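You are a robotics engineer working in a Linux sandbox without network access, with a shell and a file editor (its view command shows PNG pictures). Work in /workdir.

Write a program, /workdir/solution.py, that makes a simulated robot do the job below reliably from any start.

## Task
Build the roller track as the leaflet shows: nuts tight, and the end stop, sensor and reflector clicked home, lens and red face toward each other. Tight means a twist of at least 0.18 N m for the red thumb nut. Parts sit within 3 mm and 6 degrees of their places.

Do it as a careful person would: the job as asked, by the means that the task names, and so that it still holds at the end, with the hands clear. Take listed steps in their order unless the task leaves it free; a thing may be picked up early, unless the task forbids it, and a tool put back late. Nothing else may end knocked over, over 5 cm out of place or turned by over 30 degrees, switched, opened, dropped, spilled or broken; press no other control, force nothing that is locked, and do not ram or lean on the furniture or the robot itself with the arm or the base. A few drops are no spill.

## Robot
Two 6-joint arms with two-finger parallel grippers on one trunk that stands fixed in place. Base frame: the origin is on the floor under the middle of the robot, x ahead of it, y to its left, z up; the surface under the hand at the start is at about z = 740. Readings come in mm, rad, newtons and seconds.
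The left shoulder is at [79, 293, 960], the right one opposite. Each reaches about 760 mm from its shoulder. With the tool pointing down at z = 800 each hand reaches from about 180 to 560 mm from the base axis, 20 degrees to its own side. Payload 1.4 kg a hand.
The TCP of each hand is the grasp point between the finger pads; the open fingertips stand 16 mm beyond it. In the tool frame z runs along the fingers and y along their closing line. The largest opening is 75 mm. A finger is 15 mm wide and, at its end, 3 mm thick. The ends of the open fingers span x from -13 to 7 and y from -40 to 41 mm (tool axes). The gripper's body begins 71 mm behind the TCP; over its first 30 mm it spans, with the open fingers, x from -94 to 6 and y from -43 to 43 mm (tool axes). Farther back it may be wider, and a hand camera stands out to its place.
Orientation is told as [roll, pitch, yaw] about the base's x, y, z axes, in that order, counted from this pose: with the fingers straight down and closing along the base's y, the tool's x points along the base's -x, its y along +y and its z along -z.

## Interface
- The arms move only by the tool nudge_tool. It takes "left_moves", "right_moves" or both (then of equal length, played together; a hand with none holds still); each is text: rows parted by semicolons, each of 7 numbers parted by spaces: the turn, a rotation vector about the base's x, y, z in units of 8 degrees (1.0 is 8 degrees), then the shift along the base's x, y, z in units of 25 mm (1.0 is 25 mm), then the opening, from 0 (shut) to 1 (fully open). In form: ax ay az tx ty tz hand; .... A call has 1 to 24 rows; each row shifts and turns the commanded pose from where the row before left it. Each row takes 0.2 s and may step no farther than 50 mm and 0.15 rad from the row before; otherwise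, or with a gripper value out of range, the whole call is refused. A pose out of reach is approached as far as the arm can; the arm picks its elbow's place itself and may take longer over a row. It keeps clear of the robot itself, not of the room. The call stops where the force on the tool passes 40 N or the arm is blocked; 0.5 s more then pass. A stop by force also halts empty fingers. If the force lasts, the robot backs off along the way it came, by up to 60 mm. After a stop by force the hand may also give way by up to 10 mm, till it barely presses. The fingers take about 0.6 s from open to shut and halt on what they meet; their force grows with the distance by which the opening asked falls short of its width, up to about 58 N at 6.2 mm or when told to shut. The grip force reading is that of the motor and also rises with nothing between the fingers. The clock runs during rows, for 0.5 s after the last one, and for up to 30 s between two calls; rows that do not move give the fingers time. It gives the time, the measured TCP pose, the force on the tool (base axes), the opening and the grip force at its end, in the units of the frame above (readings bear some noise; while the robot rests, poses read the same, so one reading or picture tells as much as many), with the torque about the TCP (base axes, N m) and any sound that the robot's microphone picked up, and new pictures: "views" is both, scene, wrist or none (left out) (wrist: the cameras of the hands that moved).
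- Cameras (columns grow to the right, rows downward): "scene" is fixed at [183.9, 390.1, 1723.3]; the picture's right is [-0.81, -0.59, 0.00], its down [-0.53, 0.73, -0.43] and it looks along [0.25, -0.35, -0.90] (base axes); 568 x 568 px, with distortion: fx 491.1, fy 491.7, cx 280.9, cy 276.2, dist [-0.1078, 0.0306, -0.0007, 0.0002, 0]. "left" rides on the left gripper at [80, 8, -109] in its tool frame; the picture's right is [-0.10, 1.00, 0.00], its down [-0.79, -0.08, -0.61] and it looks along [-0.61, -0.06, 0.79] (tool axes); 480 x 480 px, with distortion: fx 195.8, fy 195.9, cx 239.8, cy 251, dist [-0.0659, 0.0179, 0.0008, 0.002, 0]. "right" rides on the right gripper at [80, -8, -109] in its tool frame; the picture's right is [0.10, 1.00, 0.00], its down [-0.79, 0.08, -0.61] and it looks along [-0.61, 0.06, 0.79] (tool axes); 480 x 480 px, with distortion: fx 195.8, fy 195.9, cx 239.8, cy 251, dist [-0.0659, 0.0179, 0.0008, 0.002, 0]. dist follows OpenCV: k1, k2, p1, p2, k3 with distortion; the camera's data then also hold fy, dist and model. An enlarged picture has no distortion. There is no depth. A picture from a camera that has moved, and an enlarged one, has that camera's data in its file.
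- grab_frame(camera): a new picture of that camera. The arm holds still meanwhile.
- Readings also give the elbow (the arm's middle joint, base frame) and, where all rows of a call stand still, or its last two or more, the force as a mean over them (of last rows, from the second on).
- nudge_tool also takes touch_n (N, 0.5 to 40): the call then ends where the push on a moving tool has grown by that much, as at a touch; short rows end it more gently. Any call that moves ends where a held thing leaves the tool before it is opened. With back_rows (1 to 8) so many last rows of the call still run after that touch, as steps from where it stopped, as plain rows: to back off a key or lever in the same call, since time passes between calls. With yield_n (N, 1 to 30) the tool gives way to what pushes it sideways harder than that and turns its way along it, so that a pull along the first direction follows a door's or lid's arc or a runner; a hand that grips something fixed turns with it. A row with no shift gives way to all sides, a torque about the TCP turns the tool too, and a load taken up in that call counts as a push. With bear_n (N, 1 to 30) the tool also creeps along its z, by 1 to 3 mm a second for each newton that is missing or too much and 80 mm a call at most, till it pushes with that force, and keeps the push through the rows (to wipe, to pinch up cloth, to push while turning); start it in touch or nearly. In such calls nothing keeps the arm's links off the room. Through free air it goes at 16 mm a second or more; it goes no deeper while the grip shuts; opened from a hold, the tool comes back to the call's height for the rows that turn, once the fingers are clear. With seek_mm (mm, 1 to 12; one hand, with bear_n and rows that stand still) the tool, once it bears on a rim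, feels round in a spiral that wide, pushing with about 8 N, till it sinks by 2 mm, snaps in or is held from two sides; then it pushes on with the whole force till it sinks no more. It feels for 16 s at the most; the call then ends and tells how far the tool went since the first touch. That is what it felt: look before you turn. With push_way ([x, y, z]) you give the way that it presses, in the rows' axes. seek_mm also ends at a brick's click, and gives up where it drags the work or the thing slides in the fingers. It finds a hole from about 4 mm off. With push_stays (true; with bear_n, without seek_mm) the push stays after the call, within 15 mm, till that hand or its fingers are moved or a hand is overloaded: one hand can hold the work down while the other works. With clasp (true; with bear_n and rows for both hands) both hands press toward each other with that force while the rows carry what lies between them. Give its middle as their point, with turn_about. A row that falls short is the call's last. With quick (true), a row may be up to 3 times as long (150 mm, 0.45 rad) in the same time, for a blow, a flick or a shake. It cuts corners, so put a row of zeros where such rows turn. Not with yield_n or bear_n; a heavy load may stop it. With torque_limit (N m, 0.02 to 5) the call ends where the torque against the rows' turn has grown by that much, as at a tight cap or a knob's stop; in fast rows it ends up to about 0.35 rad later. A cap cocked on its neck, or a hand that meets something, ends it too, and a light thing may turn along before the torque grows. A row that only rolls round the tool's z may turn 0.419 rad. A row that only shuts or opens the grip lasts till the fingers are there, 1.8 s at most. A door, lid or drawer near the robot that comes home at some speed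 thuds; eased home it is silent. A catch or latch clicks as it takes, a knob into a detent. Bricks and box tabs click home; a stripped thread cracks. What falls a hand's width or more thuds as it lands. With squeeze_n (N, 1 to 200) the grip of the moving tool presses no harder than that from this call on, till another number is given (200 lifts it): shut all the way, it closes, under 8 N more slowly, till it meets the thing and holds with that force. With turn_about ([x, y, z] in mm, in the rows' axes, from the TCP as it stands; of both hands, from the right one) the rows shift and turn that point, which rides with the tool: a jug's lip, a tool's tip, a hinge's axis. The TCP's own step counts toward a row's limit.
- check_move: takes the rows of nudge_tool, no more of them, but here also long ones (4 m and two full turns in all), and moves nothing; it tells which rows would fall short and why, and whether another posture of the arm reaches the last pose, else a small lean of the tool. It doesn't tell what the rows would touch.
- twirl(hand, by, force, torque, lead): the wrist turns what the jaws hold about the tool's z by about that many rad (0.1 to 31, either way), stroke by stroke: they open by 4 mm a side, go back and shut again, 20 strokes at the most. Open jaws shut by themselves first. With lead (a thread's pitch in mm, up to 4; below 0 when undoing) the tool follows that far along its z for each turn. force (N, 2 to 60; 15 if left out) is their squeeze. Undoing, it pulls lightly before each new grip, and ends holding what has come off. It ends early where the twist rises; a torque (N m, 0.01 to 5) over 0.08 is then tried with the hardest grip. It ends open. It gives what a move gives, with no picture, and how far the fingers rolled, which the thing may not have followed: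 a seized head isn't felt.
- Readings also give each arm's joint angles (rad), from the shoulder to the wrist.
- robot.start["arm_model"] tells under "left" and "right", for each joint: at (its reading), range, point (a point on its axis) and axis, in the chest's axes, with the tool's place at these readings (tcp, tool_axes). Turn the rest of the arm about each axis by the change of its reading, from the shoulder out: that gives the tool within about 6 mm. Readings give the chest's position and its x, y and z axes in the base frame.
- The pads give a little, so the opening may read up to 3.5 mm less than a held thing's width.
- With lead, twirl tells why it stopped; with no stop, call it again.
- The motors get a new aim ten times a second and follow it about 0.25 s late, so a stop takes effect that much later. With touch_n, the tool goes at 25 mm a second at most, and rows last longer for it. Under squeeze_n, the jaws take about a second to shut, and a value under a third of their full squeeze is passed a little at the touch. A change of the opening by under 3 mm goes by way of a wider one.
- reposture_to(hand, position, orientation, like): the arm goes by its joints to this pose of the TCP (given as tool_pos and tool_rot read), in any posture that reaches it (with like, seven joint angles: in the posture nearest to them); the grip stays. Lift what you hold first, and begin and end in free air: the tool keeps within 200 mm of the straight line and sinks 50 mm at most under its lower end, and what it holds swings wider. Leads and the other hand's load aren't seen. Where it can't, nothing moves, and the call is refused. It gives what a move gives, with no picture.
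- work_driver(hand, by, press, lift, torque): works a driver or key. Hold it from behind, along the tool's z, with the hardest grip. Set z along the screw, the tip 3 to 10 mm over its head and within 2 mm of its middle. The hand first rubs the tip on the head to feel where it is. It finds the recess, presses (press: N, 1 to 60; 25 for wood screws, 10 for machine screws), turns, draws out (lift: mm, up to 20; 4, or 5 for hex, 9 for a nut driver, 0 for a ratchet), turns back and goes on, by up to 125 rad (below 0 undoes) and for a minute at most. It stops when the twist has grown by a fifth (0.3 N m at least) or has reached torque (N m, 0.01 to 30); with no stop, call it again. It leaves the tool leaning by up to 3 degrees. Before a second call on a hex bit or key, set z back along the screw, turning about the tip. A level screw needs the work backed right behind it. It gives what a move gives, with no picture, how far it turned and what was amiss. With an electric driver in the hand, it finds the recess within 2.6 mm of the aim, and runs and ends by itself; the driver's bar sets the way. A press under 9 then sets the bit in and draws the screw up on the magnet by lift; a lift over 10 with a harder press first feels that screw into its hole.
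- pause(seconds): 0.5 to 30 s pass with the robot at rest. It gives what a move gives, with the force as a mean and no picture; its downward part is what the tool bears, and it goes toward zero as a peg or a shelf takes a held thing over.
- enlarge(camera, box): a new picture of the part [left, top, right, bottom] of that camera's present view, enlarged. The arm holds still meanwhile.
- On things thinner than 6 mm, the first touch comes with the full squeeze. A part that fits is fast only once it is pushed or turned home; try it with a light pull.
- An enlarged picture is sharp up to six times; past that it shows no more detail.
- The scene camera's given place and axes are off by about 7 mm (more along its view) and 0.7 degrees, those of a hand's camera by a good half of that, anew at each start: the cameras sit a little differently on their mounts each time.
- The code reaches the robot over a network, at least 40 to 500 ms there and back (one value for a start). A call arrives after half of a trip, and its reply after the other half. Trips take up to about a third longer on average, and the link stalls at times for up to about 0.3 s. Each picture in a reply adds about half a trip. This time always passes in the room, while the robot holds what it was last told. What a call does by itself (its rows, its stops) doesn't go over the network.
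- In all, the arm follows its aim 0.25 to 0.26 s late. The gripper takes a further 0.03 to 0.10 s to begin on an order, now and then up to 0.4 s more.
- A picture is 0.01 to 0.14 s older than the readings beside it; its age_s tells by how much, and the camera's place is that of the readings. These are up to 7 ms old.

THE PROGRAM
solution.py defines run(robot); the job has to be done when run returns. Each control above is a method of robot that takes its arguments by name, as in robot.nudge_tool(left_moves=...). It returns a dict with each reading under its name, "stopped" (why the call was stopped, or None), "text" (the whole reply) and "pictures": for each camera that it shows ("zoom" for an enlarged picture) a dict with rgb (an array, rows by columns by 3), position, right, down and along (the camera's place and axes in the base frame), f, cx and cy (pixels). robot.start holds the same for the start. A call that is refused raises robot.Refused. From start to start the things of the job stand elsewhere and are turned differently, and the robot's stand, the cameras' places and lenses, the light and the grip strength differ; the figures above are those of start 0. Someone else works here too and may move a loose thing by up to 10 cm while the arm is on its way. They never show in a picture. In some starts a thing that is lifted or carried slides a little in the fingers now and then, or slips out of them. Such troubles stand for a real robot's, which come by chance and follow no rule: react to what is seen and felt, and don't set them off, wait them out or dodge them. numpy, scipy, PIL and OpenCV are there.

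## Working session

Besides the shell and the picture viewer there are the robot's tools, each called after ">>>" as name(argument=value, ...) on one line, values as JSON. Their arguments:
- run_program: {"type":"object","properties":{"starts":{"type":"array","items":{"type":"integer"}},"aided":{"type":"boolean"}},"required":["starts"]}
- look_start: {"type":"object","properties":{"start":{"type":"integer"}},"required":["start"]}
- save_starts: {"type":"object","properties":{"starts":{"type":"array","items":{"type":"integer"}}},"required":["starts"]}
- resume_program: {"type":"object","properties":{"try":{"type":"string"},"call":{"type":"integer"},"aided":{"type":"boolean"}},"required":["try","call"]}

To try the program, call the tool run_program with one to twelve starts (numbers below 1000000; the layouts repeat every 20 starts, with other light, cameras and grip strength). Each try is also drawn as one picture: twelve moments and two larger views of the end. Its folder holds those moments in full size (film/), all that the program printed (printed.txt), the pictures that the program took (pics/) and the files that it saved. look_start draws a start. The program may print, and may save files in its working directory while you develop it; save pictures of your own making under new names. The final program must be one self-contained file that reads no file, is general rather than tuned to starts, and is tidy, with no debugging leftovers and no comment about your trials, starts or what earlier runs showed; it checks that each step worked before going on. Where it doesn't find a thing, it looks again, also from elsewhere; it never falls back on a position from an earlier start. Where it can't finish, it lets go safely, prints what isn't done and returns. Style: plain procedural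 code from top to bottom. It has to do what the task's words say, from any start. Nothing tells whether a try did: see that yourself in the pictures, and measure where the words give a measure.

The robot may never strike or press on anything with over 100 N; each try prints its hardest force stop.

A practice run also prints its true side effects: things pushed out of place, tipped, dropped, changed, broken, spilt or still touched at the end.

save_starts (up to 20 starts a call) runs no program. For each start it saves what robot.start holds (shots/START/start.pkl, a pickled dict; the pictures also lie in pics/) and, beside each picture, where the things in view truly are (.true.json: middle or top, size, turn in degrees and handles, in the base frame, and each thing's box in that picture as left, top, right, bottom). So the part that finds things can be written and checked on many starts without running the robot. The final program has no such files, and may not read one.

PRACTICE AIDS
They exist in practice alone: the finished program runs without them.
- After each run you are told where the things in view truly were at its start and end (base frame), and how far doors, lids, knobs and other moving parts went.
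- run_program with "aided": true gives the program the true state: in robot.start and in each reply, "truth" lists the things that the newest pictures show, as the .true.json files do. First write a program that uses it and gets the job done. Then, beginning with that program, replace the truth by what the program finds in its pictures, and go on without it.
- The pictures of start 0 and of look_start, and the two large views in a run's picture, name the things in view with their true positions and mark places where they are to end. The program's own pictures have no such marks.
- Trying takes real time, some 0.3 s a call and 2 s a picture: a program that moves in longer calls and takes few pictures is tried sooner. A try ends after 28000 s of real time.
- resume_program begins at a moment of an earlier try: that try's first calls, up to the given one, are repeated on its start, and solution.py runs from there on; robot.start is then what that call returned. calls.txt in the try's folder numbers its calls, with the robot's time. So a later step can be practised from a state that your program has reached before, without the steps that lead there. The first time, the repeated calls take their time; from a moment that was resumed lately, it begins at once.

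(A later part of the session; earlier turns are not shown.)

```bash
cd /workdir && cat src/h_plan.py && W=220 ./lg.sh 039_start127 | tail -60
```

```text
# ---------------------------------------------------------------- planning grips and places

def clearance(model, points):
    """About the least distance from the points to a model; below zero inside it."""
    least = 1e3
    for solid in model['solids']:
        near = points[((points - solid['centre']) ** 2).sum(1) < (solid['reach'] + 45) ** 2]
        if len(near) and 'planes' in solid:
            least = min(least, (near @ solid['planes'][:, :3].T + solid['planes'][:, 3]).max(1).min())
        elif len(near):
            along = (near - solid['centre']) @ solid['axis']
            out = np.linalg.norm(near - solid['centre'] - along[:, None] * solid['axis'], axis=1)
            least = min(least, np.maximum(np.abs(along) - solid['half'], out - solid['radius']).min())
    return least


def room(model, T, but=()):
    """How near a model at the pose T comes to each thing round it."""
    points, gaps = apply(T, model['points'][::4]), {}
    for name in things():
        if name not in but:
            pose, shape = where(name), frames[name]['model']
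            theirs = apply(pose, shape['points'][::4])
            if np.all(theirs.min(0) < points.max(0) + 45) and np.all(theirs.max(0) > points.min(0) - 45):
                gaps[name] = min(clearance(shape, apply(inverse(pose), points)), clearance(model, apply(inverse(T), theirs)))
    return gaps


def hand_room(T, opening, but, lift=90):
    """How near the hand comes to each thing on its way down to the tool pose T; what tips easily counts as nearer."""
    model = gripper_model(opening)
    gaps = {'table': apply(T, model['points'])[:, 2].min() - where('table')[2, 3]}
    for height in np.arange(0, lift + 1, 30):
        for name, distance in room(model, out_of(T, height), but).items():
            gaps[name] = min(distance - 10 * (name in POSTS), gaps.get(name, 1e3))
    return gaps


def make_grip(point, turn, pitch, back, width, final=False, cost=0.0, spare=6):
    """A way to hold a thing at a point of it, which lies by back beyond the TCP."""
    pose = shift(*point) @ rot_z(turn) @ rot_y(-pitch) @ TOOL_DOWN @ shift(0, 0, -back)
    return {'taken': pose, 'held': pose, 'pitch': pitch, 'width': width, 'opening': width + 2 * spare,
            'loose': width + 2 * spare, 'final': final, 'cost': cost + (pitch / 50) ** 2}


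def bar_grips(height, back, offset):
    """Across a rail or strip; the final ones leave a hole in sight of the hand's camera."""
    grips = [make_grip((-offset * way, 0, height), 90 - 90 * way, pitch, back, 16, True) for way in (1, -1) for pitch in range(0, 41, 10)]
    return grips + [make_grip((x, 0, height), turn, pitch, back, 16, cost=0.5 + abs(x) / 40)
                    for x in (0, 30, -30, 60, -60) for turn in (0, 180) for pitch in (0, 15, 30, 40, 50)]


def tooth_grips(teeth, pitches, back=13, cost=1.0):
    """With the fingers in the notches on both sides of a rail's tooth."""
    return [make_grip((x, 0, 32), turn, pitch, back, 25.8, cost=cost + abs(x) / 40, spare=1.3)
            for x in teeth for turn in both(90) for pitch in pitches]


def rail_grips():
    """Rails that are too far to take across are fetched by a tooth, the farthest by its near half."""
    teeth = NOTCHES[1:] - 16
    return bar_grips(22, 6, 30) + tooth_grips(teeth, (*range(0, 61, 5), 63, 66)) + tooth_grips(teeth, (64, 67, 70), 18, 3)


def strip_grips():
    """A strip that is just too far is taken with the hand leaning a little; it turns flat to the pads."""
    grips = bar_grips(8, 12, 48)
    bases = [grip for grip in grips if grip['final'] and grip['pitch'] <= 20]
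    bases += [make_grip((x, 0, 8), turn, pitch, 12, 16, cost=2) for x in (0, 90, -90) for turn in (0, 180) for pitch in (0, 15)]
    for grip, lean in product(bases, (-13, -7, 7, 13)):
        held = shift(0, 0, abs(lean) / 9) @ grip['held']
        grips.append({**grip, 'held': held, 'taken': shift(0, 0, 8) @ rot_x(lean) @ shift(0, 0, -8) @ held, 'opening': 25,
                      'cost': grip['cost'] + abs(lean) / 4})
    return grips


def nut_grips():
    return [make_grip((0, 0, 9.5), turn, pitch, 11, 25.4, pitch <= 30) for turn in range(0, 360, 15) for pitch in (0, 15, 30, 40, 47, 52)]


def roller_grips():
    """A roller is round, so the hand may lean aside by more when it sets it down than when it takes it."""
    grips = [make_grip((0, 0, 0), turn, pitch, back, 18, True, (back - 7) / 3, 3.5)
             for turn in (0, 180) for pitch in (0, 10, 20, 30) for back in (7, 11)]
    return [{**grip, 'taken': rot_x(before) @ grip['held'], 'held': rot_x(after) @ grip['held'], 'loose': 22.5,
             'cost': grip['cost'] + (before / 25) ** 2 + (after / 30) ** 2}
            for grip in grips for before in (0, 15, -15) for after in range(-30, 31, 10)]


def post_grips(point, widths, skews=(0,)):
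    """Round the head of a standing thing, whose widths across the ways of closing are given; it turns flat to the pads.

    The other hand's camera sees best how it sits in the fingers if they close along its y."""
    grips = [make_grip(point, turn, pitch, 6, width, pitch <= 30, turn % 180 / 90, 7) for turn, width in widths.items()
             for pitch in (0, 10, 20, 30, 45, 55, 65, 72)]
    return [{**grip, 'taken': rot_z(skew) @ grip['held'], 'opening': grip['opening'] + abs(skew) / 4, 'cost': grip['cost'] + abs(skew) / 10}
            for grip in grips for skew in skews]


GRIPS = {'rail': rail_grips(), 'strip': strip_grips(), 'nut': nut_grips(), 'steel': roller_grips(), 'orange': roller_grips(),
         'sensor': post_grips((0, 0, 66), {0: 20, 180: 20, 90: 22.8, -90: 22.8}, (0, 15, -15, 30, -30)),
         'reflector': post_grips((0.5, 0, 68), {0: 22.8, 180: 22.8, 90: 10.7, -90: 10.7}),
         'stop': post_grips((0, 0, 48), {0: 8, 180: 8})}


def side_grips(middle, back, width, spare):
    """Across a rail or strip that lies on its side; middle is the height of its middle when upright."""
    grips = [make_grip((x, 0, 1), turn, pitch, back, width, cost=abs(x) / 40, spare=spare)
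             for x in (16, -16, 48, -48) for turn in (0, 180) for pitch in (0, 15, 30, 40)]
    return [{**grip, 'taken': T @ grip['taken'], 'held': T @ grip['held']}
            for grip in grips for T in (shift(0, 0, middle) @ rot_x(roll) for roll in both(90))]


def slant_grips(point, widths, pitches, backs):
    """From the side or from below, and only as deep as the table allows."""
    return [{**make_grip(point, turn, pitch, back, width), 'cost': back / 4 - 2}
            for turn, width in widths.items() for pitch in pitches for back in backs]


# For things that have fallen over: further grips, tilts from which they drop upright, and tilts halfway to upright.
SLANTS = [sign * pitch for sign in (1, -1) for pitch in (42, 50, 58, 66, 78, 90, 105)]
ODD_GRIPS = {'rail': tooth_grips((-48, -16, 16, 48), (-55, -50, -45, -40, -30, -15, 55, 60, 66), 14) + side_grips(17, 11, 34, 6),
             'strip': side_grips(6, 13, 12, 3), 'steel': [], 'orange': [],
             'nut': slant_grips((0, 0, 9), {90: 25.4, -90: 25.4}, range(-180, 180, 6), (11, 14.5)),
             'sensor': slant_grips((0, 0, 66), {0: 20, 180: 20, 90: 22.8, -90: 22.8}, SLANTS, (11,)),
             'reflector': slant_grips((0.5, 0, 68), {0: 22.8, 180: 22.8, 90: 10.7, -90: 10.7}, SLANTS, (11, 15.5)),
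             'stop': slant_grips((0, 0, 46), {90: 50, -90: 50}, SLANTS, (11, 16.5)) + slant_grips((0, 0, 46), {0: 8, 180: 8}, SLANTS, (8,))}
ODD_GRIPS['rail'] += [{**grip, 'taken': T @ grip['taken'], 'held': T @ grip['held']}
                      for grip in bar_grips(22, 6, 30) for T in [shift(0, 0, RAIL_HEIGHT) @ rot_x(180)] if not grip['final']]
ODD_GRIPS['nut'] += [{**grip, 'taken': rot_z(turn) @ grip['held']}
                     for grip in ODD_GRIPS['nut'] if 130 < abs(grip['pitch']) < 145 for turn in range(20, 180, 20)]
LEANING = {'rail': 12, 'strip': 38, 'nut': 20}
HALFWAY = {'rail': (90, 125), 'strip': (90,), 'nut': (98,), 'stop': (90,), 'sensor': (90,), 'reflector': (90,)}
RAKE_GRIPS = [make_grip((-100 * way, 0, 8), 90 - 90 * way, pitch, 12, 16) for way in (1, -1) for pitch in range(10, 51, 5)]


def hand_height(tools, opening):
    """How high the hand's lowest corner is over the table, at a tool pose or each of a stack."""
    corners = np.vstack([solid['corners'] for solid in gripper_model(opening)['solids']])
    return (tools[..., 2, :3] @ corners.T).min(-1) + tools[..., 2, 3] - where('table')[2, 3]


def hold_costs(hand, poses, grips, how, lift=25):
    """For each pose of a thing and each grip, how awkward it is to have the thing 'taken' or 'held' there and above."""
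    tools = np.array(poses)[:, None] @ np.array([grip[how] for grip in grips])
    costs = np.maximum(strain(hand, tools), strain(hand, shift(0, 0, lift) @ tools)) + [grip['cost'] / 2 for grip in grips]
    for k, grip in enumerate(grips):
        costs[hand_height(tools[:, k], grip['opening' if how == 'taken' else 'loose']) <= 0.5, k] = np.inf
    return costs


def holdable(name, pose, grip, how):
    return min(hand_room(pose @ grip[how], grip['opening' if how == 'taken' else 'loose'], [name]).values()) > 0.5


def holds(name, poses, grips, how, lift, most):
    """Ways to hold a thing at any of these poses, as (cost, hand, grip): the best first, and at most so many of a pitch."""
    options = []
    for hand in HANDS:
        costs = hold_costs(hand, poses, grips, how, lift)
        options += [(costs[:, k].min(), hand, grip, poses[costs[:, k].argmin()]) for k, grip in enumerate(grips)]
    found = []
    for cost, hand, grip, pose in sorted(options, key=lambda option: option[0]):
        alike = sum(option[1] == hand and option[2]['pitch'] == grip['pitch'] for option in found)
        if cost < np.inf and alike < most and holdable(name, pose, grip, how):
            found.append((cost, hand, grip))
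    return found


def blocking(name, grips):
    """The loose things that are in the way of the best grip on a thing."""
    costs = np.min([hold_costs(hand, [where(name)], grips, 'taken')[0] for hand in HANDS], axis=0)
    for k in np.argsort(costs)[:np.isfinite(costs).sum()]:
        met = [thing for thing, distance in hand_room(where(name) @ grips[k]['taken'], grips[k]['opening'], [name]).items() if distance <= 0.5]
        if met and movable(met):
            return met
    return []


def has_fallen(name):
    return kind_of(name) not in ROLLERS and bool(where(name)[2, 2] < 0.9)


def final_grips(name):
    return [grip for grip in GRIPS[kind_of(name)] if grip['final']]


def direct_plan(name, endings, pose, limit):
    """The hand and grip that take a thing from this pose straight to one of the endings, or None."""
    firsts = np.array([hold_costs(hand, [pose], [grip], 'taken')[0, 0] for _, hand, grip in endings])
    for k in np.argsort(firsts + [2 * ending[0] for ending in endings]):
        if firsts[k] < limit and holdable(name, pose, endings[k][2], 'taken'):
            return endings[k][1:]
    return None


def lowest_of(name, pose):
    return apply(pose, MODELS[kind_of(name)]['points'])[:, 2].min()


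def aloft(name, pose):
    """Whether a thing at this pose is up on the plate or on what is built there."""
    return lowest_of(name, pose) > where('table')[2, 3] + 6


def on_plate(name):
    return np.all(np.abs(apply(relative(name, 'plate'), frames[name]['model']['points'])[:, :2]) < (165, 103), axis=1).any()


def resting(name, tilts):
    """A thing's poses on the table with these tilts to either side; upright if there are none."""
    axes = (rot_x, rot_y) if name in ('sensor', 'reflector') else (rot_x,)
    poses = [axis(sign * tilt) for tilt in tilts for axis in axes for sign in (1, -1)] or [np.eye(4)]
    return [shift(0, 0, where('table')[2, 3] - lowest_of(name, pose) + 2 * (0.1 < abs(pose[2, 2]) < 0.99)) @ pose for pose in poses]


def spots(name, tilts):
    """Poses in which a thing might be set down: upright, or else with one of these tilts."""
    if kind_of(name) in ROLLERS:
        return np.array([pose @ rot_z(turn) for pose in free_notches(name, 'cradle') for turn in (0, 180)])
    turns, rests = range(0, 360, 15), resting(name, tilts)
    poses = [shift(x, y) @ T for T in [rot_z(turn) @ rest for turn in turns for rest in rests]
             for x in range(310, 680, 20) for y in range(-560, 561, 10 * len(rests) + 10)]
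    if kind_of(name) == 'rail':
        poses += [where('plate') @ shift(-5, y, PLATE_TOP - where('table')[2, 3]) @ rot_z(turn) @ rest
                  for y in (0, 15, -15, -30) for turn in (0, 180) for rest in rests]
    strips = [thing for thing in session['fitted'] if kind_of(thing) == 'strip']
    if kind_of(name) == 'nut' and len(strips) == 2 and not has_fallen(name):
        poses += [where(strip) @ shift(x, 0, STRIP_HEIGHT) @ rot_z(turn) for strip in strips for x in range(-80, 81, 20) for turn in turns]
    return np.array(poses)


def free_spot(name, pose, keep_out):
    """Whether a thing can lie at this pose, well clear of others and of the spaces keep_out."""
    model = frames[name]['model']
    if any(clearance(space, apply(pose, model['points'][::4])) < 30 for space in keep_out):
        return False
    if aloft(name, pose):
        return min(room(model, shift(0, 0, 20) @ pose, [name]).values(), default=1e3) > 12
    return on_the_table(apply(pose, model['points'][::4]), 20).all() and min(room(model, pose, [name]).values(), default=1e3) > 22


def best_spot(name, beginnings, endings, keep_out=(), tilts=()):
    """The hand, grip and spot to set a thing down with one of the beginnings, so that one of the endings, if any, can take it up."""
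    poses, tested = spots(name, tilts), {}
    firsts, seconds = (np.array([cost + hold_costs(hand, poses, [grip], how)[:, 0] for cost, hand, grip in options] or [np.zeros(len(poses))])
                       for options, how in ((beginnings, 'held'), (endings, 'taken')))
    totals = firsts.min(0) + seconds.min(0) + np.linalg.norm(poses[:, :3, 3] - where(name)[:3, 3], axis=1) / 400
    for k in np.argsort(totals)[:np.isfinite(totals).sum()]:
        key = (*poses[k, :3, 3], 0 if kind_of(name) == 'nut' else round(yaw_of(poses[k])) % 180, *poses[k, :2, 2].round(1))
        if key not in tested:
            tested[key] = free_spot(name, poses[k], keep_out)
        _, hand, grip = beginnings[firsts[:, k].argmin()]
        if tested[key] and holdable(name, poses[k], grip, 'held'):
            if not endings or holdable(name, poses[k], endings[seconds[:, k].argmin()][2], 'taken'):
                return hand, grip, poses[k]
    return None


def any_grip(grips):
    return [(0, hand, grip) for hand in HANDS for grip in grips]


def parking(name, beginnings, endings=(), keep_out=()):
    """A hand, grip and spot for a thing: where the endings can take it, or else upright anywhere, or else nearer to upright."""
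    kind, anywhere = kind_of(name), any_grip(final_grips(name))
    plan = endings and best_spot(name, beginnings, endings, keep_out) or best_spot(name, beginnings, anywhere, keep_out)
    if plan or not has_fallen(name):
        return plan
    leaning = [LEANING[kind]] if kind in LEANING else []
    samples = spots(name, leaning)[::7]
    righting = [(0, hand, grip) for _, hand, grip in any_grip(ODD_GRIPS[kind]) if np.array_equal(grip['taken'], grip['held'])
                and np.mean(hold_costs(hand, samples, [grip], 'held') < np.inf) > 0.005]
    return (leaning and best_spot(name, beginnings, (), keep_out, leaning)
            or best_spot(name, beginnings, righting, keep_out, HALFWAY[kind][:1])
            or where(name)[2, 2] < -0.5 and best_spot(name, beginnings, (), keep_out, HALFWAY[kind][-1:]))


def lookouts(hand, tool, bodies, targets):
    """Poses of the other hand from which its camera sees the targets across the view of this hand's camera, the best first."""
    eyes, poses = camera_poses(other(hand), targets.mean(0), (22, 28, 34, 42, 50, 62), (280, 330, 380, 440))
    scores = 0
    for target in targets:
        shown = [cast_rays(unit(eyes - point), [(model, shift(*-point) @ T) for model, T in bodies])[3] < 0
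                 for point in target + np.array([(0, 0, -8), (0, 0, -4), (15, 0, 0), (-15, 0, 0), (0, 15, 0), (0, -15, 0)])]
        across = np.linalg.norm(np.cross(unit(eyes - target), unit(apply(tool, (80, 0, -109)) - target)), axis=1)
        scores = scores + np.sqrt(np.mean(shown, axis=0) * 300 / np.linalg.norm(eyes - target, axis=1)) * across / len(targets)
    return poses[np.argsort(0.08 * strain(other(hand), poses) - scores)]


def space_over(points, margin=0):
    """A model, in the base frame, of the space over the outline of these points."""
    model, outline = new_model(), points[ConvexHull(points[:, :2]).vertices, :2]
    outline += margin * unit(outline - outline.mean(0))
    add_hull(model, [(x, y, TABLE + z) for x, y in outline for z in (-20, 100)], GREY)
    return {**model, 'points': points}


def swept(name, goal, margin=0):
    """The space that a thing passes through as it slides to the pose goal."""
    return space_over(np.vstack([apply(T, frames[name]['model']['points']) for T in (where(name), goal)]), margin)


def movable(names):
    return all(name in LOOSE + POSTS and name not in session['fitted'] for name in names)


def hindering(tool, name):
    """What shut fingertips at a thing would meet besides it."""
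    return [thing for thing, distance in hand_room(tool, 0, [name], 30).items() if distance < (0.5 if thing == 'table' else 4)]


def drag_plans(name):
    """Ways to draw a far strip or rail nearer with shut fingertips, the best first, as (hand, tool pose, way).

    It is hooked from behind, or else pressed on its top.  An upright rail is pressed on its top's far edge and
    has to go aslant lest it tips; a strip on its side is pressed in the middle so that it does tip."""
    pose, plans, pitches = where(name), [], np.arange(8, 72, 3)
    points = apply(pose, frames[name]['model']['points'])
    middle = (points.min(0) + points.max(0)) / 2
    top = np.r_[middle[:2], points[:, 2].max() + 2]
    for hand in HANDS:
        inward, across = toward_shoulder(hand, pose), unit(np.cross(UP, pose[:3, 0]))
        across *= np.sign(across @ inward)
        beyond = -(np.ptp(points @ across) / 2 + 5) * across
        ways, back, tips = [across], across, [middle + beyond, top + 0.3 * beyond]
        if kind_of(name) == 'rail' and not has_fallen(name):
            ways, back, tips = [unit(across + 1.7 * sign * pose[:3, 0]) for sign in (1, -1)], inward, [top + beyond + 16 * pose[:3, 0]]
        if kind_of(name) == 'strip' and has_fallen(name):
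            tips = [top]
        for (rank, tip), roll in product(enumerate(tips), both(90)):
            tools = [tool_pose(tip, np.degrees(np.arctan2(-back[1], -back[0])), pitch, roll) @ shift(0, 0, -16) for pitch in pitches]
            costs = strain(hand, np.array(tools)) + (pitches / 50) ** 2 + 2.5 * rank
            usable = [k for k in np.nonzero(costs < np.inf)[0][:7] if movable(hindering(tools[k], name))]
            for k in {*usable[:1], *sorted(usable, key=lambda k: costs[k])[:1]}:
                plans += [(costs[k] - 2 * way @ inward, hand, tools[k], way) for way in ways]
    return [plan[1:] for plan in sorted(plans, key=lambda plan: plan[0])]


def too_far(nut):
    return not has_fallen(nut) and min(hold_costs(hand, [where(nut)], GRIPS['nut'], 'taken').min() for hand in HANDS) > 2.3


def rake_plans(name, stick):
    """Ways to draw a far nut nearer with the end of a strip, the best first.

    Each is a cost, a hand, its grip, the strip's pose, the stroke, and the things that are in the way."""
    plans, found = [], []
    for hand, heading, side, grip, length in product(HANDS, range(0, 360, 6), (1, -1), RAKE_GRIPS, (45, 80)):
        far_end = -np.sign(grip['held'][0, 3])
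        pose = shift(*where(name)[:3, 3]) @ rot_z(heading) @ shift(-108 * far_end, -27 * side, 3)
        stroke = length * side * pose[:3, 1]
        gain = stroke @ toward_shoulder(hand, where(name))
        if gain > 0.45 * length and reach_of(hand, (pose @ grip['held'])[:3, 3]) < 700:
            cost = hold_costs(hand, [pose, shift(*stroke) @ pose], [grip], 'held').max()
            plans += [(cost - gain / 20, hand, grip, pose, stroke)] * bool(cost < np.inf)
    for cost, hand, grip, pose, stroke in sorted(plans, key=lambda plan: plan[0]):
        gaps = [room(MODELS['strip'], shift(*k * stroke) @ pose, [name, stick]) for k in (0, 0.5, 1)]
        gaps += [hand_room(shift(*k * stroke) @ pose @ grip['held'], 16, [stick], 0) for k in (0, 1)]
        gaps += [{thing: distance - 15 for thing, distance in room(MODELS['nut'], shift(*stroke) @ where(name), [name, stick]).items()}]
        met = sorted({thing for near in gaps for thing, distance in near.items() if distance < 5 and thing != 'table'})
        if movable(met) and not any(kind_of(thing) == 'nut' and too_far(thing) for thing in met):
            found.append((cost + 5 * len(met), hand, grip, pose, stroke, met))
    return sorted(found, key=lambda plan: plan[0])


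 132    0.0 LOADED /workdir/runs/038_start127/ck/132.pkl 0.0022348308146524776
 132    0.0 drag left rail 2 [795.23, 227.42, 740.29] [-0.46, 0.89, -0.0] 80 71.0 0.82
 139  221.9 touch rail 2 [-1.5, -1.44, -5.17, -0.0, 0.01, -0.0] [-5.3, 0.1, 6.6]
 143  229.6 CALL reposture_to {hand: left, position: [759.9011683581824, 320.1414645763756, 837.9891374992849], like: [0.018855314614371593, 1.1930673454566882, 0.0, 1.2700730722707756, -0.6137177888747468, 1.50716839735
 144  229.6 dragged rail 2 75.89775866318523 [765.48, 296.29, 740.08] 88.24538500739554
 144  229.6 take left rail 2 {pitch: 60, width: 25.8, opening: 28.400000000000002, loose: 28.400000000000002} [765.48, 296.29, 740.08] 0.31
 151  248.1 miss rail 2 [0.58, 0.5, 0.91, -0.0, -0.0, -0.01]
 152  249.4 width rail 2 24.8
 154  251.4 park rail 2 [670.0, 340.0, 740.13] 150.0 [0.0, 0.0, 1.0]
 158  260.4 landed rail 2 [-2.57, 0.71, 5.72, -0.0, 0.01, 0.0]
 162  264.7 take left rail 2 {pitch: 40, width: 16, opening: 28, loose: 28} [667.16, 340.78, 740.14] 0.13
 166  273.5 CALL reposture_to {hand: left, position: [645.2728993260713, 366.03014135363287, 790.6500262106325], like: [-0.19390969890856474, 1.0411919359054278, 0.0, 1.1270498098638824, 0.3706675498505244, 1.13748961813
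 173  281.2 miss rail 2 [-3.4, 1.92, 0.89, 0.0, -0.01, 0.02]
 174  282.5 width rail 2 15.6
 179  290.3 lookout right [257.56, -205.89, 994.22] [-0.32, -0.56, 0.77]
 182  296.4 DAZZLED [False, True]
 182  296.4 CHECKPOINT rail 2 held resume at 180
 188  301.9 line rail 2 62.0 [[0.01, 2.5, -3.8], [0.02, 1.09, -2.66]]
 192  305.2 line rail 2 62.0 [[-0.69, -0.78, -0.75], [-0.69, -0.77, 0.22]]
 195  308.3 pressed rail 2 [[-0.97, -1.25, 47.43], [-0.97, -1.6, 48.07]] 0
 198  311.0 home rail 2 0 [[-0.75, -1.17, 24.53], [-0.73, -1.24, 27.22]]
 201  313.8 home rail 2 0 [[-0.56, -1.18, 5.65], [-0.55, -1.04, 7.65]]
 204  316.5 home rail 2 0 [[-0.02, -0.94, 0.51], [-0.02, -0.92, 0.34]]
 208  322.4 FITTED rail 2 True [[-0.17, -0.71, -0.14], [-0.17, -1.17, 0.12]]
 208  322.4 CHECKPOINT rail 2 fitted resume at 207
 208  322.4 TOP strip 1 4 [ 627.73 -475.05  740.55]
 208  322.4 drag right strip 1 [627.73, -475.05, 740.55] [-1.0, 0.06, 0.0] 20 22.999999999999993 0.05
 215  339.9 touch strip 1 [-5.55, 1.66, -3.85, 0.01, 0.02, -0.0] [4.1, -0.9, 7.8]
 219  345.5 CALL reposture_to {hand: right, position: [620.1231941274038, -474.55961164703314, 815.2649851330991], like: [-0.26283649975984, 0.9380657397590519, 0.0, 1.2198893116938232, 0.5178432485608182, 1.449867188322
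 228  368.6 FOUND strip 1 False [618.1, -475.65, 740.91] [-0.0, -0.0, 1.0]
 228  368.6 dragged strip 1 23.599700211641064 [618.1, -475.65, 740.91] 86.51151644754074
 228  368.6 TOP strip 1 0 [ 618.1  -475.65  740.91]
 228  368.6 TOP strip 2 4 [ 671.97 -482.52  740.92]
 228  368.6 drag right strip 2 [671.97, -482.52, 740.92] [-1.0, 0.03, 0.0] 20 35.0 0.05
 234  380.3 touch strip 2 [-3.22, 3.07, -3.75, 0.01, 0.02, 0.0] [1.6, -0.2, 6.5]
 238  385.2 dragged strip 2 18.173890301068024 [656.93, -482.18, 740.93] 87.80648720486707
 238  385.2 TOP strip 2 0 [ 656.93 -482.18  740.93]
 238  385.2 END
```

```bash
cd /workdir && cat src/i_handle.py && cat src/j_bring.py && cat dev/s7.py
```

```text
# ---------------------------------------------------------------- taking up and setting down

WEIGHTS = {'rail': 1.6, 'steel': 2.0, 'orange': 0.5, 'strip': 0.6, 'nut': 0.1, 'sensor': 0.2, 'reflector': 0.2, 'stop': 0.3}


def look(hand, *names):
    """Measures things with a hand's camera.  Tells whether the last one is as expected (None if out of sight)."""
    view = snap(hand)
    return [measure(view, name) for name in names][-1]


def landmarks():
    return ['plate'] + [name for name in session['fitted'] if kind_of(name) in ('rail', 'strip')]


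def check_place(hand, name):
    """Makes sure that a thing is where it was.  One that is in a stand need only look roughly right, and steel not even that."""
    stand, view, here = frames[name]['parent'], snap(hand), where(hand)
    stands = stand != 'table' and measure(view, stand)
    seen = measure(view, name, slacks=() if stands else (4, 10))
    if seen or stands and (seen is None or kind_of(name) == 'steel' or try_fit(view, name)['share'] > 0.35):
        return
    if find_again(name if stands or stand == 'table' else stand):
        raise Trouble(f'the {name} had moved')
    travel(hand, here)


def make_out(name):
    """Finds which way the sensor's lens or the reflector's red face looks, if that is not known yet."""
    if name not in ('sensor', 'reflector') or name in session['faced'] or has_fallen(name):
        return
    hand, poses = viewpoints(apply(where(name), (0, 0, 66)), 3)
    turns, scores, loosely = np.arange(0, 360, 30), np.zeros(12), (2, 2, 1, 0.01, 0.01, 0.15)
    for pose in poses:
        travel(hand, pose)
        check_place(hand, name)
        view, start, parent = zoom(hand, name), frames[name]['pose'], frames[name]['parent']
        for k, turn in enumerate(turns):
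            put(name, parent, start @ rot_z(turn), loosely)
            fit = try_fit(view, name)
            scores[k] += likeness(view, frames[name]['model'], fit['pose'], YELLOW if name == 'sensor' else RED) + 0.2 * fit['share']
        note('facing', name, scores)
        put(name, parent, start @ rot_z(turns[scores.argmax()]), loosely)
        measure(view, name)
        scores = np.roll(scores, -scores.argmax())
        if scores[0] > 0.12 + max(0.5, *scores[3:10]):
            break
    session['faced'].add(name)


def fingertips(T):
    return apply(T, [(x, 0, 16) for x in (-5.3, 5.7)])


def carry(hand, name):
    """From now on the hand holds this thing, or none."""
    arms[hand].update(holds=name, weight=WEIGHTS[kind_of(name)] if name else 0.0, loaded=True)


def take_up(hand, name, grip):
    """Takes a thing up and measures how it sits in the fingers."""
    def goal(height):
        return out_of(where(name) @ grip['taken'], height)

    over = apply(where(name), frames[name]['model']['points'])[:, 2].max() + 5 - fingertips(goal(0))[:, 2].min()
    leeway = (grip['opening'] - grip['width']) / 2
    note('take', hand, name, {k: v for k, v in grip.items() if k not in ('taken', 'held')}, where(name)[:3, 3], strain(hand, goal(0)))
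    travel(hand, raised(hand, goal(over), 35), grip['opening'])
    check_place(hand, name)
    slide(hand, goal(over))
    check_place(hand, name)
    settle(hand, goal(over), [(0, 0, 12)], max(0.9, leeway / 3))
    slide(hand, goal(0), 8)
    settle(hand, goal(0), [(0, 0, 12)], 1.5, upright=1, tries=3)
    note('miss', name, gap(inverse(goal(0)) @ where(hand), np.eye(4)))
    set_fingers({hand: 0}, squeeze_n=200)
    note('width', name, arms[hand]['width'])
    if abs(arms[hand]['width'] - grip['width'] + 0.7) > (2.4 if grip['final'] else 4.2):
        set_fingers({hand: grip['opening']})
        slide(hand, raised(hand, goal(over), 20))
        frames[name]['model'] = None
        find_again(name)
        raise Trouble(f'the fingers missed the {name}')
    in_stand = frames[name]['parent'] != 'table'
    arms[hand].update(grip=grip, origin=(frames[name]['parent'], frames[name]['pose']))
    tie(name, hand)
    frames[name]['pose'] = inverse(grip['held']) @ grip['taken'] @ frames[name]['pose']
    confine(name, inverse(grip['held']), (1, 0, 1, 0, 1, 0))
    doubt(name, (0.4, 0.3, 0.4, 0.012, 0.015, 0.008))
    carry(hand, name)
    if in_stand:
        slide(hand, shift(0, 0, 14) @ where(hand), 5)
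    slide(hand, raised(hand, where(hand), 25), 8)
    look_at_held(hand)


def look_at_held(hand, *others):
    """Measures other things and then the held thing, which may have slid.

    A wide search would be misled by the reflections on steel, and by a post, whose tilt hardly shows from here."""
    name, view = arms[hand]['holds'], snap(hand)
    for thing in others:
        measure(view, thing)
    doubt(name, 0.15 * SLIDING)
    measure(view, name, slacks=() if kind_of(name) in ('steel', *POSTS) else (4, 10))
    note('held', name, relative(name, hand))


def post_lookout(hand, pose, points):
    """Brings the other hand to where it can watch points of the held thing as that comes to this pose.

    Where glare keeps it from making out the place, it goes to another side."""
    name, lookout, tool, targets, dazzled = arms[hand]['holds'], other(hand), tool_for(hand, pose), apply(pose, points), []
    model = frames[name]['model']
    taken = np.vstack([skeleton(hand, joints_for(hand, T)) for T in (tool, where(hand), raised(hand, tool, 60))]
                      + [apply(pose, model['points'][::40])])
    for goal in lookouts(hand, tool, arm_bodies(hand, joints_for(hand, tool)) + [(model, shift(0, 0, 4) @ pose)], targets):
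        side = unit(apply(goal, (80, 0, -109)) - targets.mean(0))
        way = np.linspace(true_joints(lookout), joints_for(lookout, goal), 5)[1:]
        if any(side @ bad > 0.92 for bad in dazzled) or min(distance_matrix(skeleton(lookout, q), taken).min() for q in way) < 145:
            continue
        note('lookout', lookout, goal[:3, 3], side)
        follow({lookout: route(lookout, goal)})
        look(lookout, *landmarks())
        view = zoom(lookout, name, pose)
        seen = [view and measure(view, thing) for thing in landmarks()]
        if seen[0] is not False or seen.count(True) > 1 or len(dazzled) == 2:
            return
        dazzled.append(side)
        note('DAZZLED', seen)


def look_across(hand, name):
    """Measures a thing on the plate, enlarged, with the other hand's camera."""
    view = zoom(other(hand), name)
    return view and [measure(view, thing) for thing in landmarks() + [name]][-1]


def inspect(hand):
    """Measures the held thing against the plate with both hands' cameras."""
    look_at_held(hand, *landmarks())
    look_across(hand, arms[hand]['holds'])


def tool_for(hand, pose, height=0):
    """The tool's pose that has the held thing so high over this pose."""
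    return shift(0, 0, height) @ pose @ inverse(relative(arms[hand]['holds'], hand))


def let_go(hand, parent):
    name = arms[hand]['holds']
    carry(hand, None)
    relax([hand])
    tie(name, parent)
    set_fingers({hand: arms[hand]['grip']['loose']})
    doubt(name, (1, 1, 1, 0.01, 0.01, 0.01))
    clear = out_of(where(hand), 20)
    follow({hand: line(hand, where(hand), clear) + line(hand, clear, raised(hand, clear, 25))}, 10)


def check_lying(hand, name):
    """Measures a thing that the hand has just left; one that was not upright may now lie any way."""
    if has_fallen(name):
        frames[name]['model'] = None
    if has_fallen(name) or not look(hand, name):
        find_again(name)


def set_down(hand, pose):
    name = arms[hand]['holds']
    note('park', name, pose[:3, 3], yaw_of(pose), pose[2, :3])
    place = inverse(where('plate')) @ pose
    travel(hand, raised(hand, tool_for(hand, pose), 30))
    look_at_held(hand, *landmarks())
    if aloft(name, pose):
        line_up(hand, place, [(0, 0, 0)], 5, 1.8)
        pose = where('plate') @ place
    else:
        slide(hand, tool_for(hand, pose, 5))
    for depth in (0, 6, 12):
        slide(hand, tool_for(hand, pose, -depth), 4, force=-2 * UP)
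        note('landed', name, gap(where(name), pose))
        if where(name)[2, 3] > pose[2, 3] - depth - 4:
            break
    let_go(hand, 'table')
    lay(name, inverse(where('table')) @ pose)
    check_lying(hand, name)


def park(hand):
    """Sets down what a hand holds, wherever there is room."""
    plan = parking(arms[hand]['holds'], [(0, hand, arms[hand]['grip'])])
    if not plan:
        raise Trouble(f"there is no room for the {arms[hand]['holds']}")
    set_down(hand, plan[2])


def empty_hands():
    for hand in HANDS:
        if arms[hand]['holds']:
            park(hand)


def misses(name, place, points):
    """How far points of a thing are from where they belong, in the plate's axes."""
    return apply(relative(name, 'plate'), points) - apply(place, points)


def line_up(hand, place, points, height, tolerance):
    """Holds the thing so high over its place on the plate that the points are over theirs."""
    name = arms[hand]['holds']
    for _ in range(4):
        goal = tool_for(hand, where('plate') @ place, height)
        if np.linalg.norm(gap(goal, where(hand))[:3]) > 6:
            slide(hand, goal)
        settle(hand, goal, apply(relative(name, hand), points), tolerance, tries=3)
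        inspect(hand)
        miss = misses(name, place, points) - height * UP
        note('line', name, height, miss)
        if np.linalg.norm(miss * (1, 1, 0.3), axis=1).max() < 1.3 * tolerance:
            return


def drag(hand, name, tool, way, length):
    """Draws a thing a stroke nearer, with the shut fingertips or a held strip behind it, or the fingertips on top of it."""
    touch, stick = inverse(where(name)) @ tool, arms[hand]['holds']
    on_top = fingertips(tool)[:, 2].min() > apply(where(name), frames[name]['model']['points'])[:, 2].max()
    note('drag', hand, name, where(name)[:3, 3], way, length, np.degrees(np.arccos(-tool[2, 2])), strain(hand, tool))

    def goal(height):
        return shift(0, 0, height) @ where(name) @ touch

    travel(hand, raised(hand, goal(0), 45), 0)
    check_place(hand, name)
    slide(hand, goal(16))
    check_place(hand, name)
    settle(hand, goal(16), [(0, 0, 16)] + ([apply(inverse(tool), where(name)[:3, 3])] if stick else []), 1.8)
    force = -UP * (0.2 if stick else 5 if on_top else 0.5 + 2 * (tool[2, 2] > -0.75))
    slide(hand, goal(0), 5, force)
    note('touch', name, gap(where(hand), goal(0)), arms[hand]['force'])
    slide(hand, shift(*length * way) @ goal(0), 7, force - 0.4 * force[2] * way)
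    moved = (where(hand) - goal(0))[:3, 3] @ way - 5
    relax([hand])
    slide(hand, raised(hand, where(hand), 40))
    lay(name, shift(*moved * way) @ frames[name]['pose'])
    doubt(name, (5, 5, 0, 0, 0, 0.05))
    check_lying(hand, name)
    note('dragged', name, moved, where(name)[:3, 3], yaw_of(where(name)))


# ---------------------------------------------------------------- bringing things within reach

STUDS = [(x, y) for x in both(STUD_X) for y in (STUD_Y, -STUD_Y)]
STUD_REACH, PLATE_FARTHEST = 500.0, 445.0
EASY, HARD = 1.6, 3.8


def in_the_way(name, goal):
    """The things that a thing would meet on its way over the table to the pose goal."""
    before = room(frames[name]['model'], where(name), [name])
    return [thing for thing, distance in room(swept(name, goal), np.eye(4), [name]).items()
            if distance < min(14, before.get(thing, 1e3) - 1)]


def draw_nearer(name, endings, keep_out):
    """One step toward drawing a far strip or rail in: a stroke, or clearing its way.  Tells whether there was any."""
    @lru_cache
    def far_enough(*way):
        return next((k for k in (20, 40, 60) if direct_plan(name, endings, shift(*(k - 8) * np.array(way)) @ where(name), EASY)), 80)

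    for limit, clearing, (hand, tool, way) in product((HARD, np.inf), (False, True), drag_plans(name)):
        enough = 20 if kind_of(name) == 'strip' and has_fallen(name) else far_enough(*way)
        for length in [k for k in range(enough, 19, -20) if max(strain(hand, tool), strain(hand, shift(*k * way) @ tool)) < limit]:
            obstacles = in_the_way(name, shift(*length * way) @ where(name))
            obstacles += [thing for k in (0, length / 2, length + 5) for thing in hindering(shift(*k * way) @ tool, name)]
            if not obstacles and (clearing or length >= min(enough, 40)):
                drag(hand, name, tool, way, length)
                return True
            if clearing and movable(obstacles):
                move_on(obstacles[0], (), [swept(name, shift(*200 * way) @ where(name)), *keep_out])
                return True
    return False


def move_on(name, endings, keep_out=()):
    """Brings a thing a step nearer to where one of the endings can take it up, and out of the spaces keep_out."""
    make_out(name)
    kind, fallen = kind_of(name), has_fallen(name)
    grips = GRIPS[kind] + ODD_GRIPS[kind] * fallen
    beginnings = holds(name, [where(name)], grips, 'taken', 20, 2 + 2 * fallen)
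    far = not beginnings or beginnings[0][0] > (EASY + 0.5 if kind == 'strip' else 7)
    far = far or kind == 'strip' and fallen and not aloft(name, where(name))
    if far and kind in ('strip', 'rail') and len(keep_out) < 4 and draw_nearer(name, endings or any_grip(final_grips(name)), keep_out):
        return
    plan = beginnings and parking(name, beginnings, endings, keep_out)
    if plan:
        hand, grip, spot = plan
        take_up(hand, name, grip)
        set_down(hand, spot)
        return
    in_front = blocking(name, grips) if len(keep_out) < 4 else []
    if not in_front:
        frames[name]['model'], session['lost'][name] = None, where(name)
        raise Trouble(f'there is no way to fetch the {name}')
    move_on(in_front[0], (), [swept(name, shift(-150, 0, 0) @ where(name), 40), *keep_out])


def fetch(name, endings):
    """Takes a thing up with one of the endings; returns the hand."""
    for _, hand, grip in endings:
        if arms[hand]['holds'] == name and np.allclose(grip['held'], arms[hand]['grip']['held']):
            return hand
    empty_hands()
    for _ in range(12):
        make_out(name)
        plan = direct_plan(name, endings, where(name), EASY)
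        if not plan and kind_of(name) == 'strip' and not has_fallen(name) and draw_nearer(name, endings, ()):
            continue
        plan = plan or direct_plan(name, endings, where(name), HARD)
        if plan:
            take_up(plan[0], name, plan[1])
            return plan[0]
        move_on(name, endings)
    raise Trouble(f'the {name} does not come within reach')


def rake(name, stick, plans):
    """Draws a nut that no hand reaches a stroke nearer with a loose strip."""
    hand = fetch(stick, [plan[:3] for plan in plans if not plan[5]])
    for _, side, grip, pose, stroke, met in rake_plans(name, stick):
        if side == hand and not met and np.allclose(grip['held'], arms[hand]['grip']['held']):
            drag(hand, name, tool_for(hand, pose), unit(stroke), np.linalg.norm(stroke))
            return


def gather_nuts():
    """Brings all nuts within reach, while a strip is still loose."""
    stick = next(strip for strip in things('strip') if strip not in session['fitted'])
    for _ in range(14):
        options = [(nut, plans) for nut in things('nut') if too_far(nut) for plans in [rake_plans(nut, stick)] if plans]
        if not options:
            break
        nut, plans = min(options, key=lambda option: option[1][0][0])
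        _, _, grip, pose, stroke, met = plans[0]
        if met:
            empty_hands()
            points = np.vstack([apply(pose, MODELS['strip']['points']), apply(pose @ grip['held'], gripper_model(16)['points'])])
            move_on(met[0], (), [space_over(np.vstack([points, points + stroke])), swept(nut, shift(-150, 0, 0) @ where(nut), 100)])
        else:
            rake(nut, stick, plans)
    empty_hands()


def plate_goal():
    """The first place on the plate's way toward the robot where the hands reach all of it."""
    for pull in range(0, 260, 5):
        goal = shift(-pull, 0, 0) @ where('plate')
        if goal[0, 3] < PLATE_FARTHEST and max(reach_to(apply(goal, (*stud, 0))) for stud in STUDS) < STUD_REACH:
            break
    return goal


def stud_grip(hand, poses):
    """The tool's pose in the plate's frame that best holds a near stud with the plate at these poses."""
    options = [make_grip((-SIDE[hand] * STUD_X, -STUD_Y, 48), 90, pitch, 6, 6) for pitch in range(0, 50, 5)]
    return options[np.minimum(hold_costs(hand, poses, options, 'taken'), 9).sum(0).argmin()]['taken']


def draw_plate(goal):
    """Draws the plate over the table by its two near studs."""
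    start = where('plate')
    way = unit((goal - start)[:3, 3] * (1, 1, 0))
    grips = {hand: stud_grip(hand, [start]) for hand in HANDS}
    for height in (70, 35, 0):
        follow({hand: route(hand, shift(0, 0, height) @ where('plate') @ grips[hand]) for hand in HANDS}, 36 if height > 50 else 12, 26)
        if not all([look(hand, 'plate') for hand in HANDS]):
            find_again('plate')
            raise Trouble('the plate had moved')
    set_fingers({hand: 0 for hand in HANDS}, squeeze_n=200)
    forces = {hand: 8.0 for hand in HANDS}
    for _ in range(12):
        now = where('plate')
        left = gap(goal, now) * (1, 1, 0, 0, 0, 1)
        note('plate', left, forces)
        if left[:3] @ way < 8:
            break
        aim = nudged(now, left * min(1, 40 / np.linalg.norm(left[:2])))
        held = {hand: relative(hand, 'plate') for hand in HANDS}
        goals = {hand: aim @ stud_grip(hand, [now, aim, shift(*70 * way) @ aim]) for hand in HANDS}
        follow({hand: line(hand, where(hand), goals[hand]) for hand in HANDS}, 6,
               pushes={hand: push_for(hand, forces[hand] * way) for hand in HANDS})
        forces = {hand: np.clip(forces[hand] + 0.12 * (goals[hand] - where(hand))[:3, 3] @ way, 3, 22) for hand in HANDS}
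        moved = np.mean([apply(where(hand), (0, 0, 6)) - apply(now @ held[hand], (0, 0, 6)) for hand in HANDS], axis=0)
        lay('plate', shift(*moved[:2]) @ frames['plate']['pose'])
        for hand in HANDS:
            look(hand, 'plate')
    relax(HANDS)
    set_fingers({hand: 26 for hand in HANDS})
    relax(HANDS)
    follow({hand: line(hand, where(hand), raised(hand, where(hand), 70)) for hand in HANDS}, 12)
    lay('plate', frames['plate']['pose'])
    doubt('plate', (0, 0, 0.4, 0, 0.004, 0))
    for hand in HANDS:
        look(hand, 'plate')


def bring_plate():
    goal = plate_goal()
    for _ in range(12):
        obstacles = [name for name in in_the_way('plate', goal) if name in LOOSE]
        if not obstacles:
            break
        move_on(obstacles[0], (), [swept('plate', goal)])
    if np.linalg.norm(gap(goal, where('plate'))[:2]) > 12:
        draw_plate(goal)
    if np.linalg.norm(gap(plate_goal(), where('plate'))[:2]) > 15:
        raise Trouble('the plate is still too far away')


def build(skip=()):
    failed=[]
    for k,(kind, places) in enumerate(leaflet()):
        if kind in skip or any(np.allclose(p[:3,3],places[0][:3,3],atol=1) for p in session['fitted'].values()): continue
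        t=DEV['time']
        try:
            do_step(kind, places); say('STEP', kind, 'took %.0f' % (DEV['time']-t))
        except Trouble as e:
            say('GIVEUP', kind, e); failed.append(kind); break
    persist(clear_hands)
    say('END failed', failed); print('failed', failed, 'sim %.0f cpu %.0f' % (DEV['time'], time.process_time()))
def main(robot):
    kind, places = leaflet()[1]
    do_step(kind, places)
    for name in things('strip'):
        for _ in range(2):
            plans = [p for p in drag_plans(name) if fingertips(p[1])[:, 2].min() > apply(where(name), frames[name]['model']['points'])[:, 2].max()]
            plans = [p for p in plans if not in_the_way(name, shift(*20 * p[2]) @ where(name))]
            say('TOP', name, len(plans), where(name)[:3, 3])
            if plans: drag(plans[0][0], name, plans[0][1], plans[0][2], 20)
def run(robot): dev_run(robot, main, True)
```

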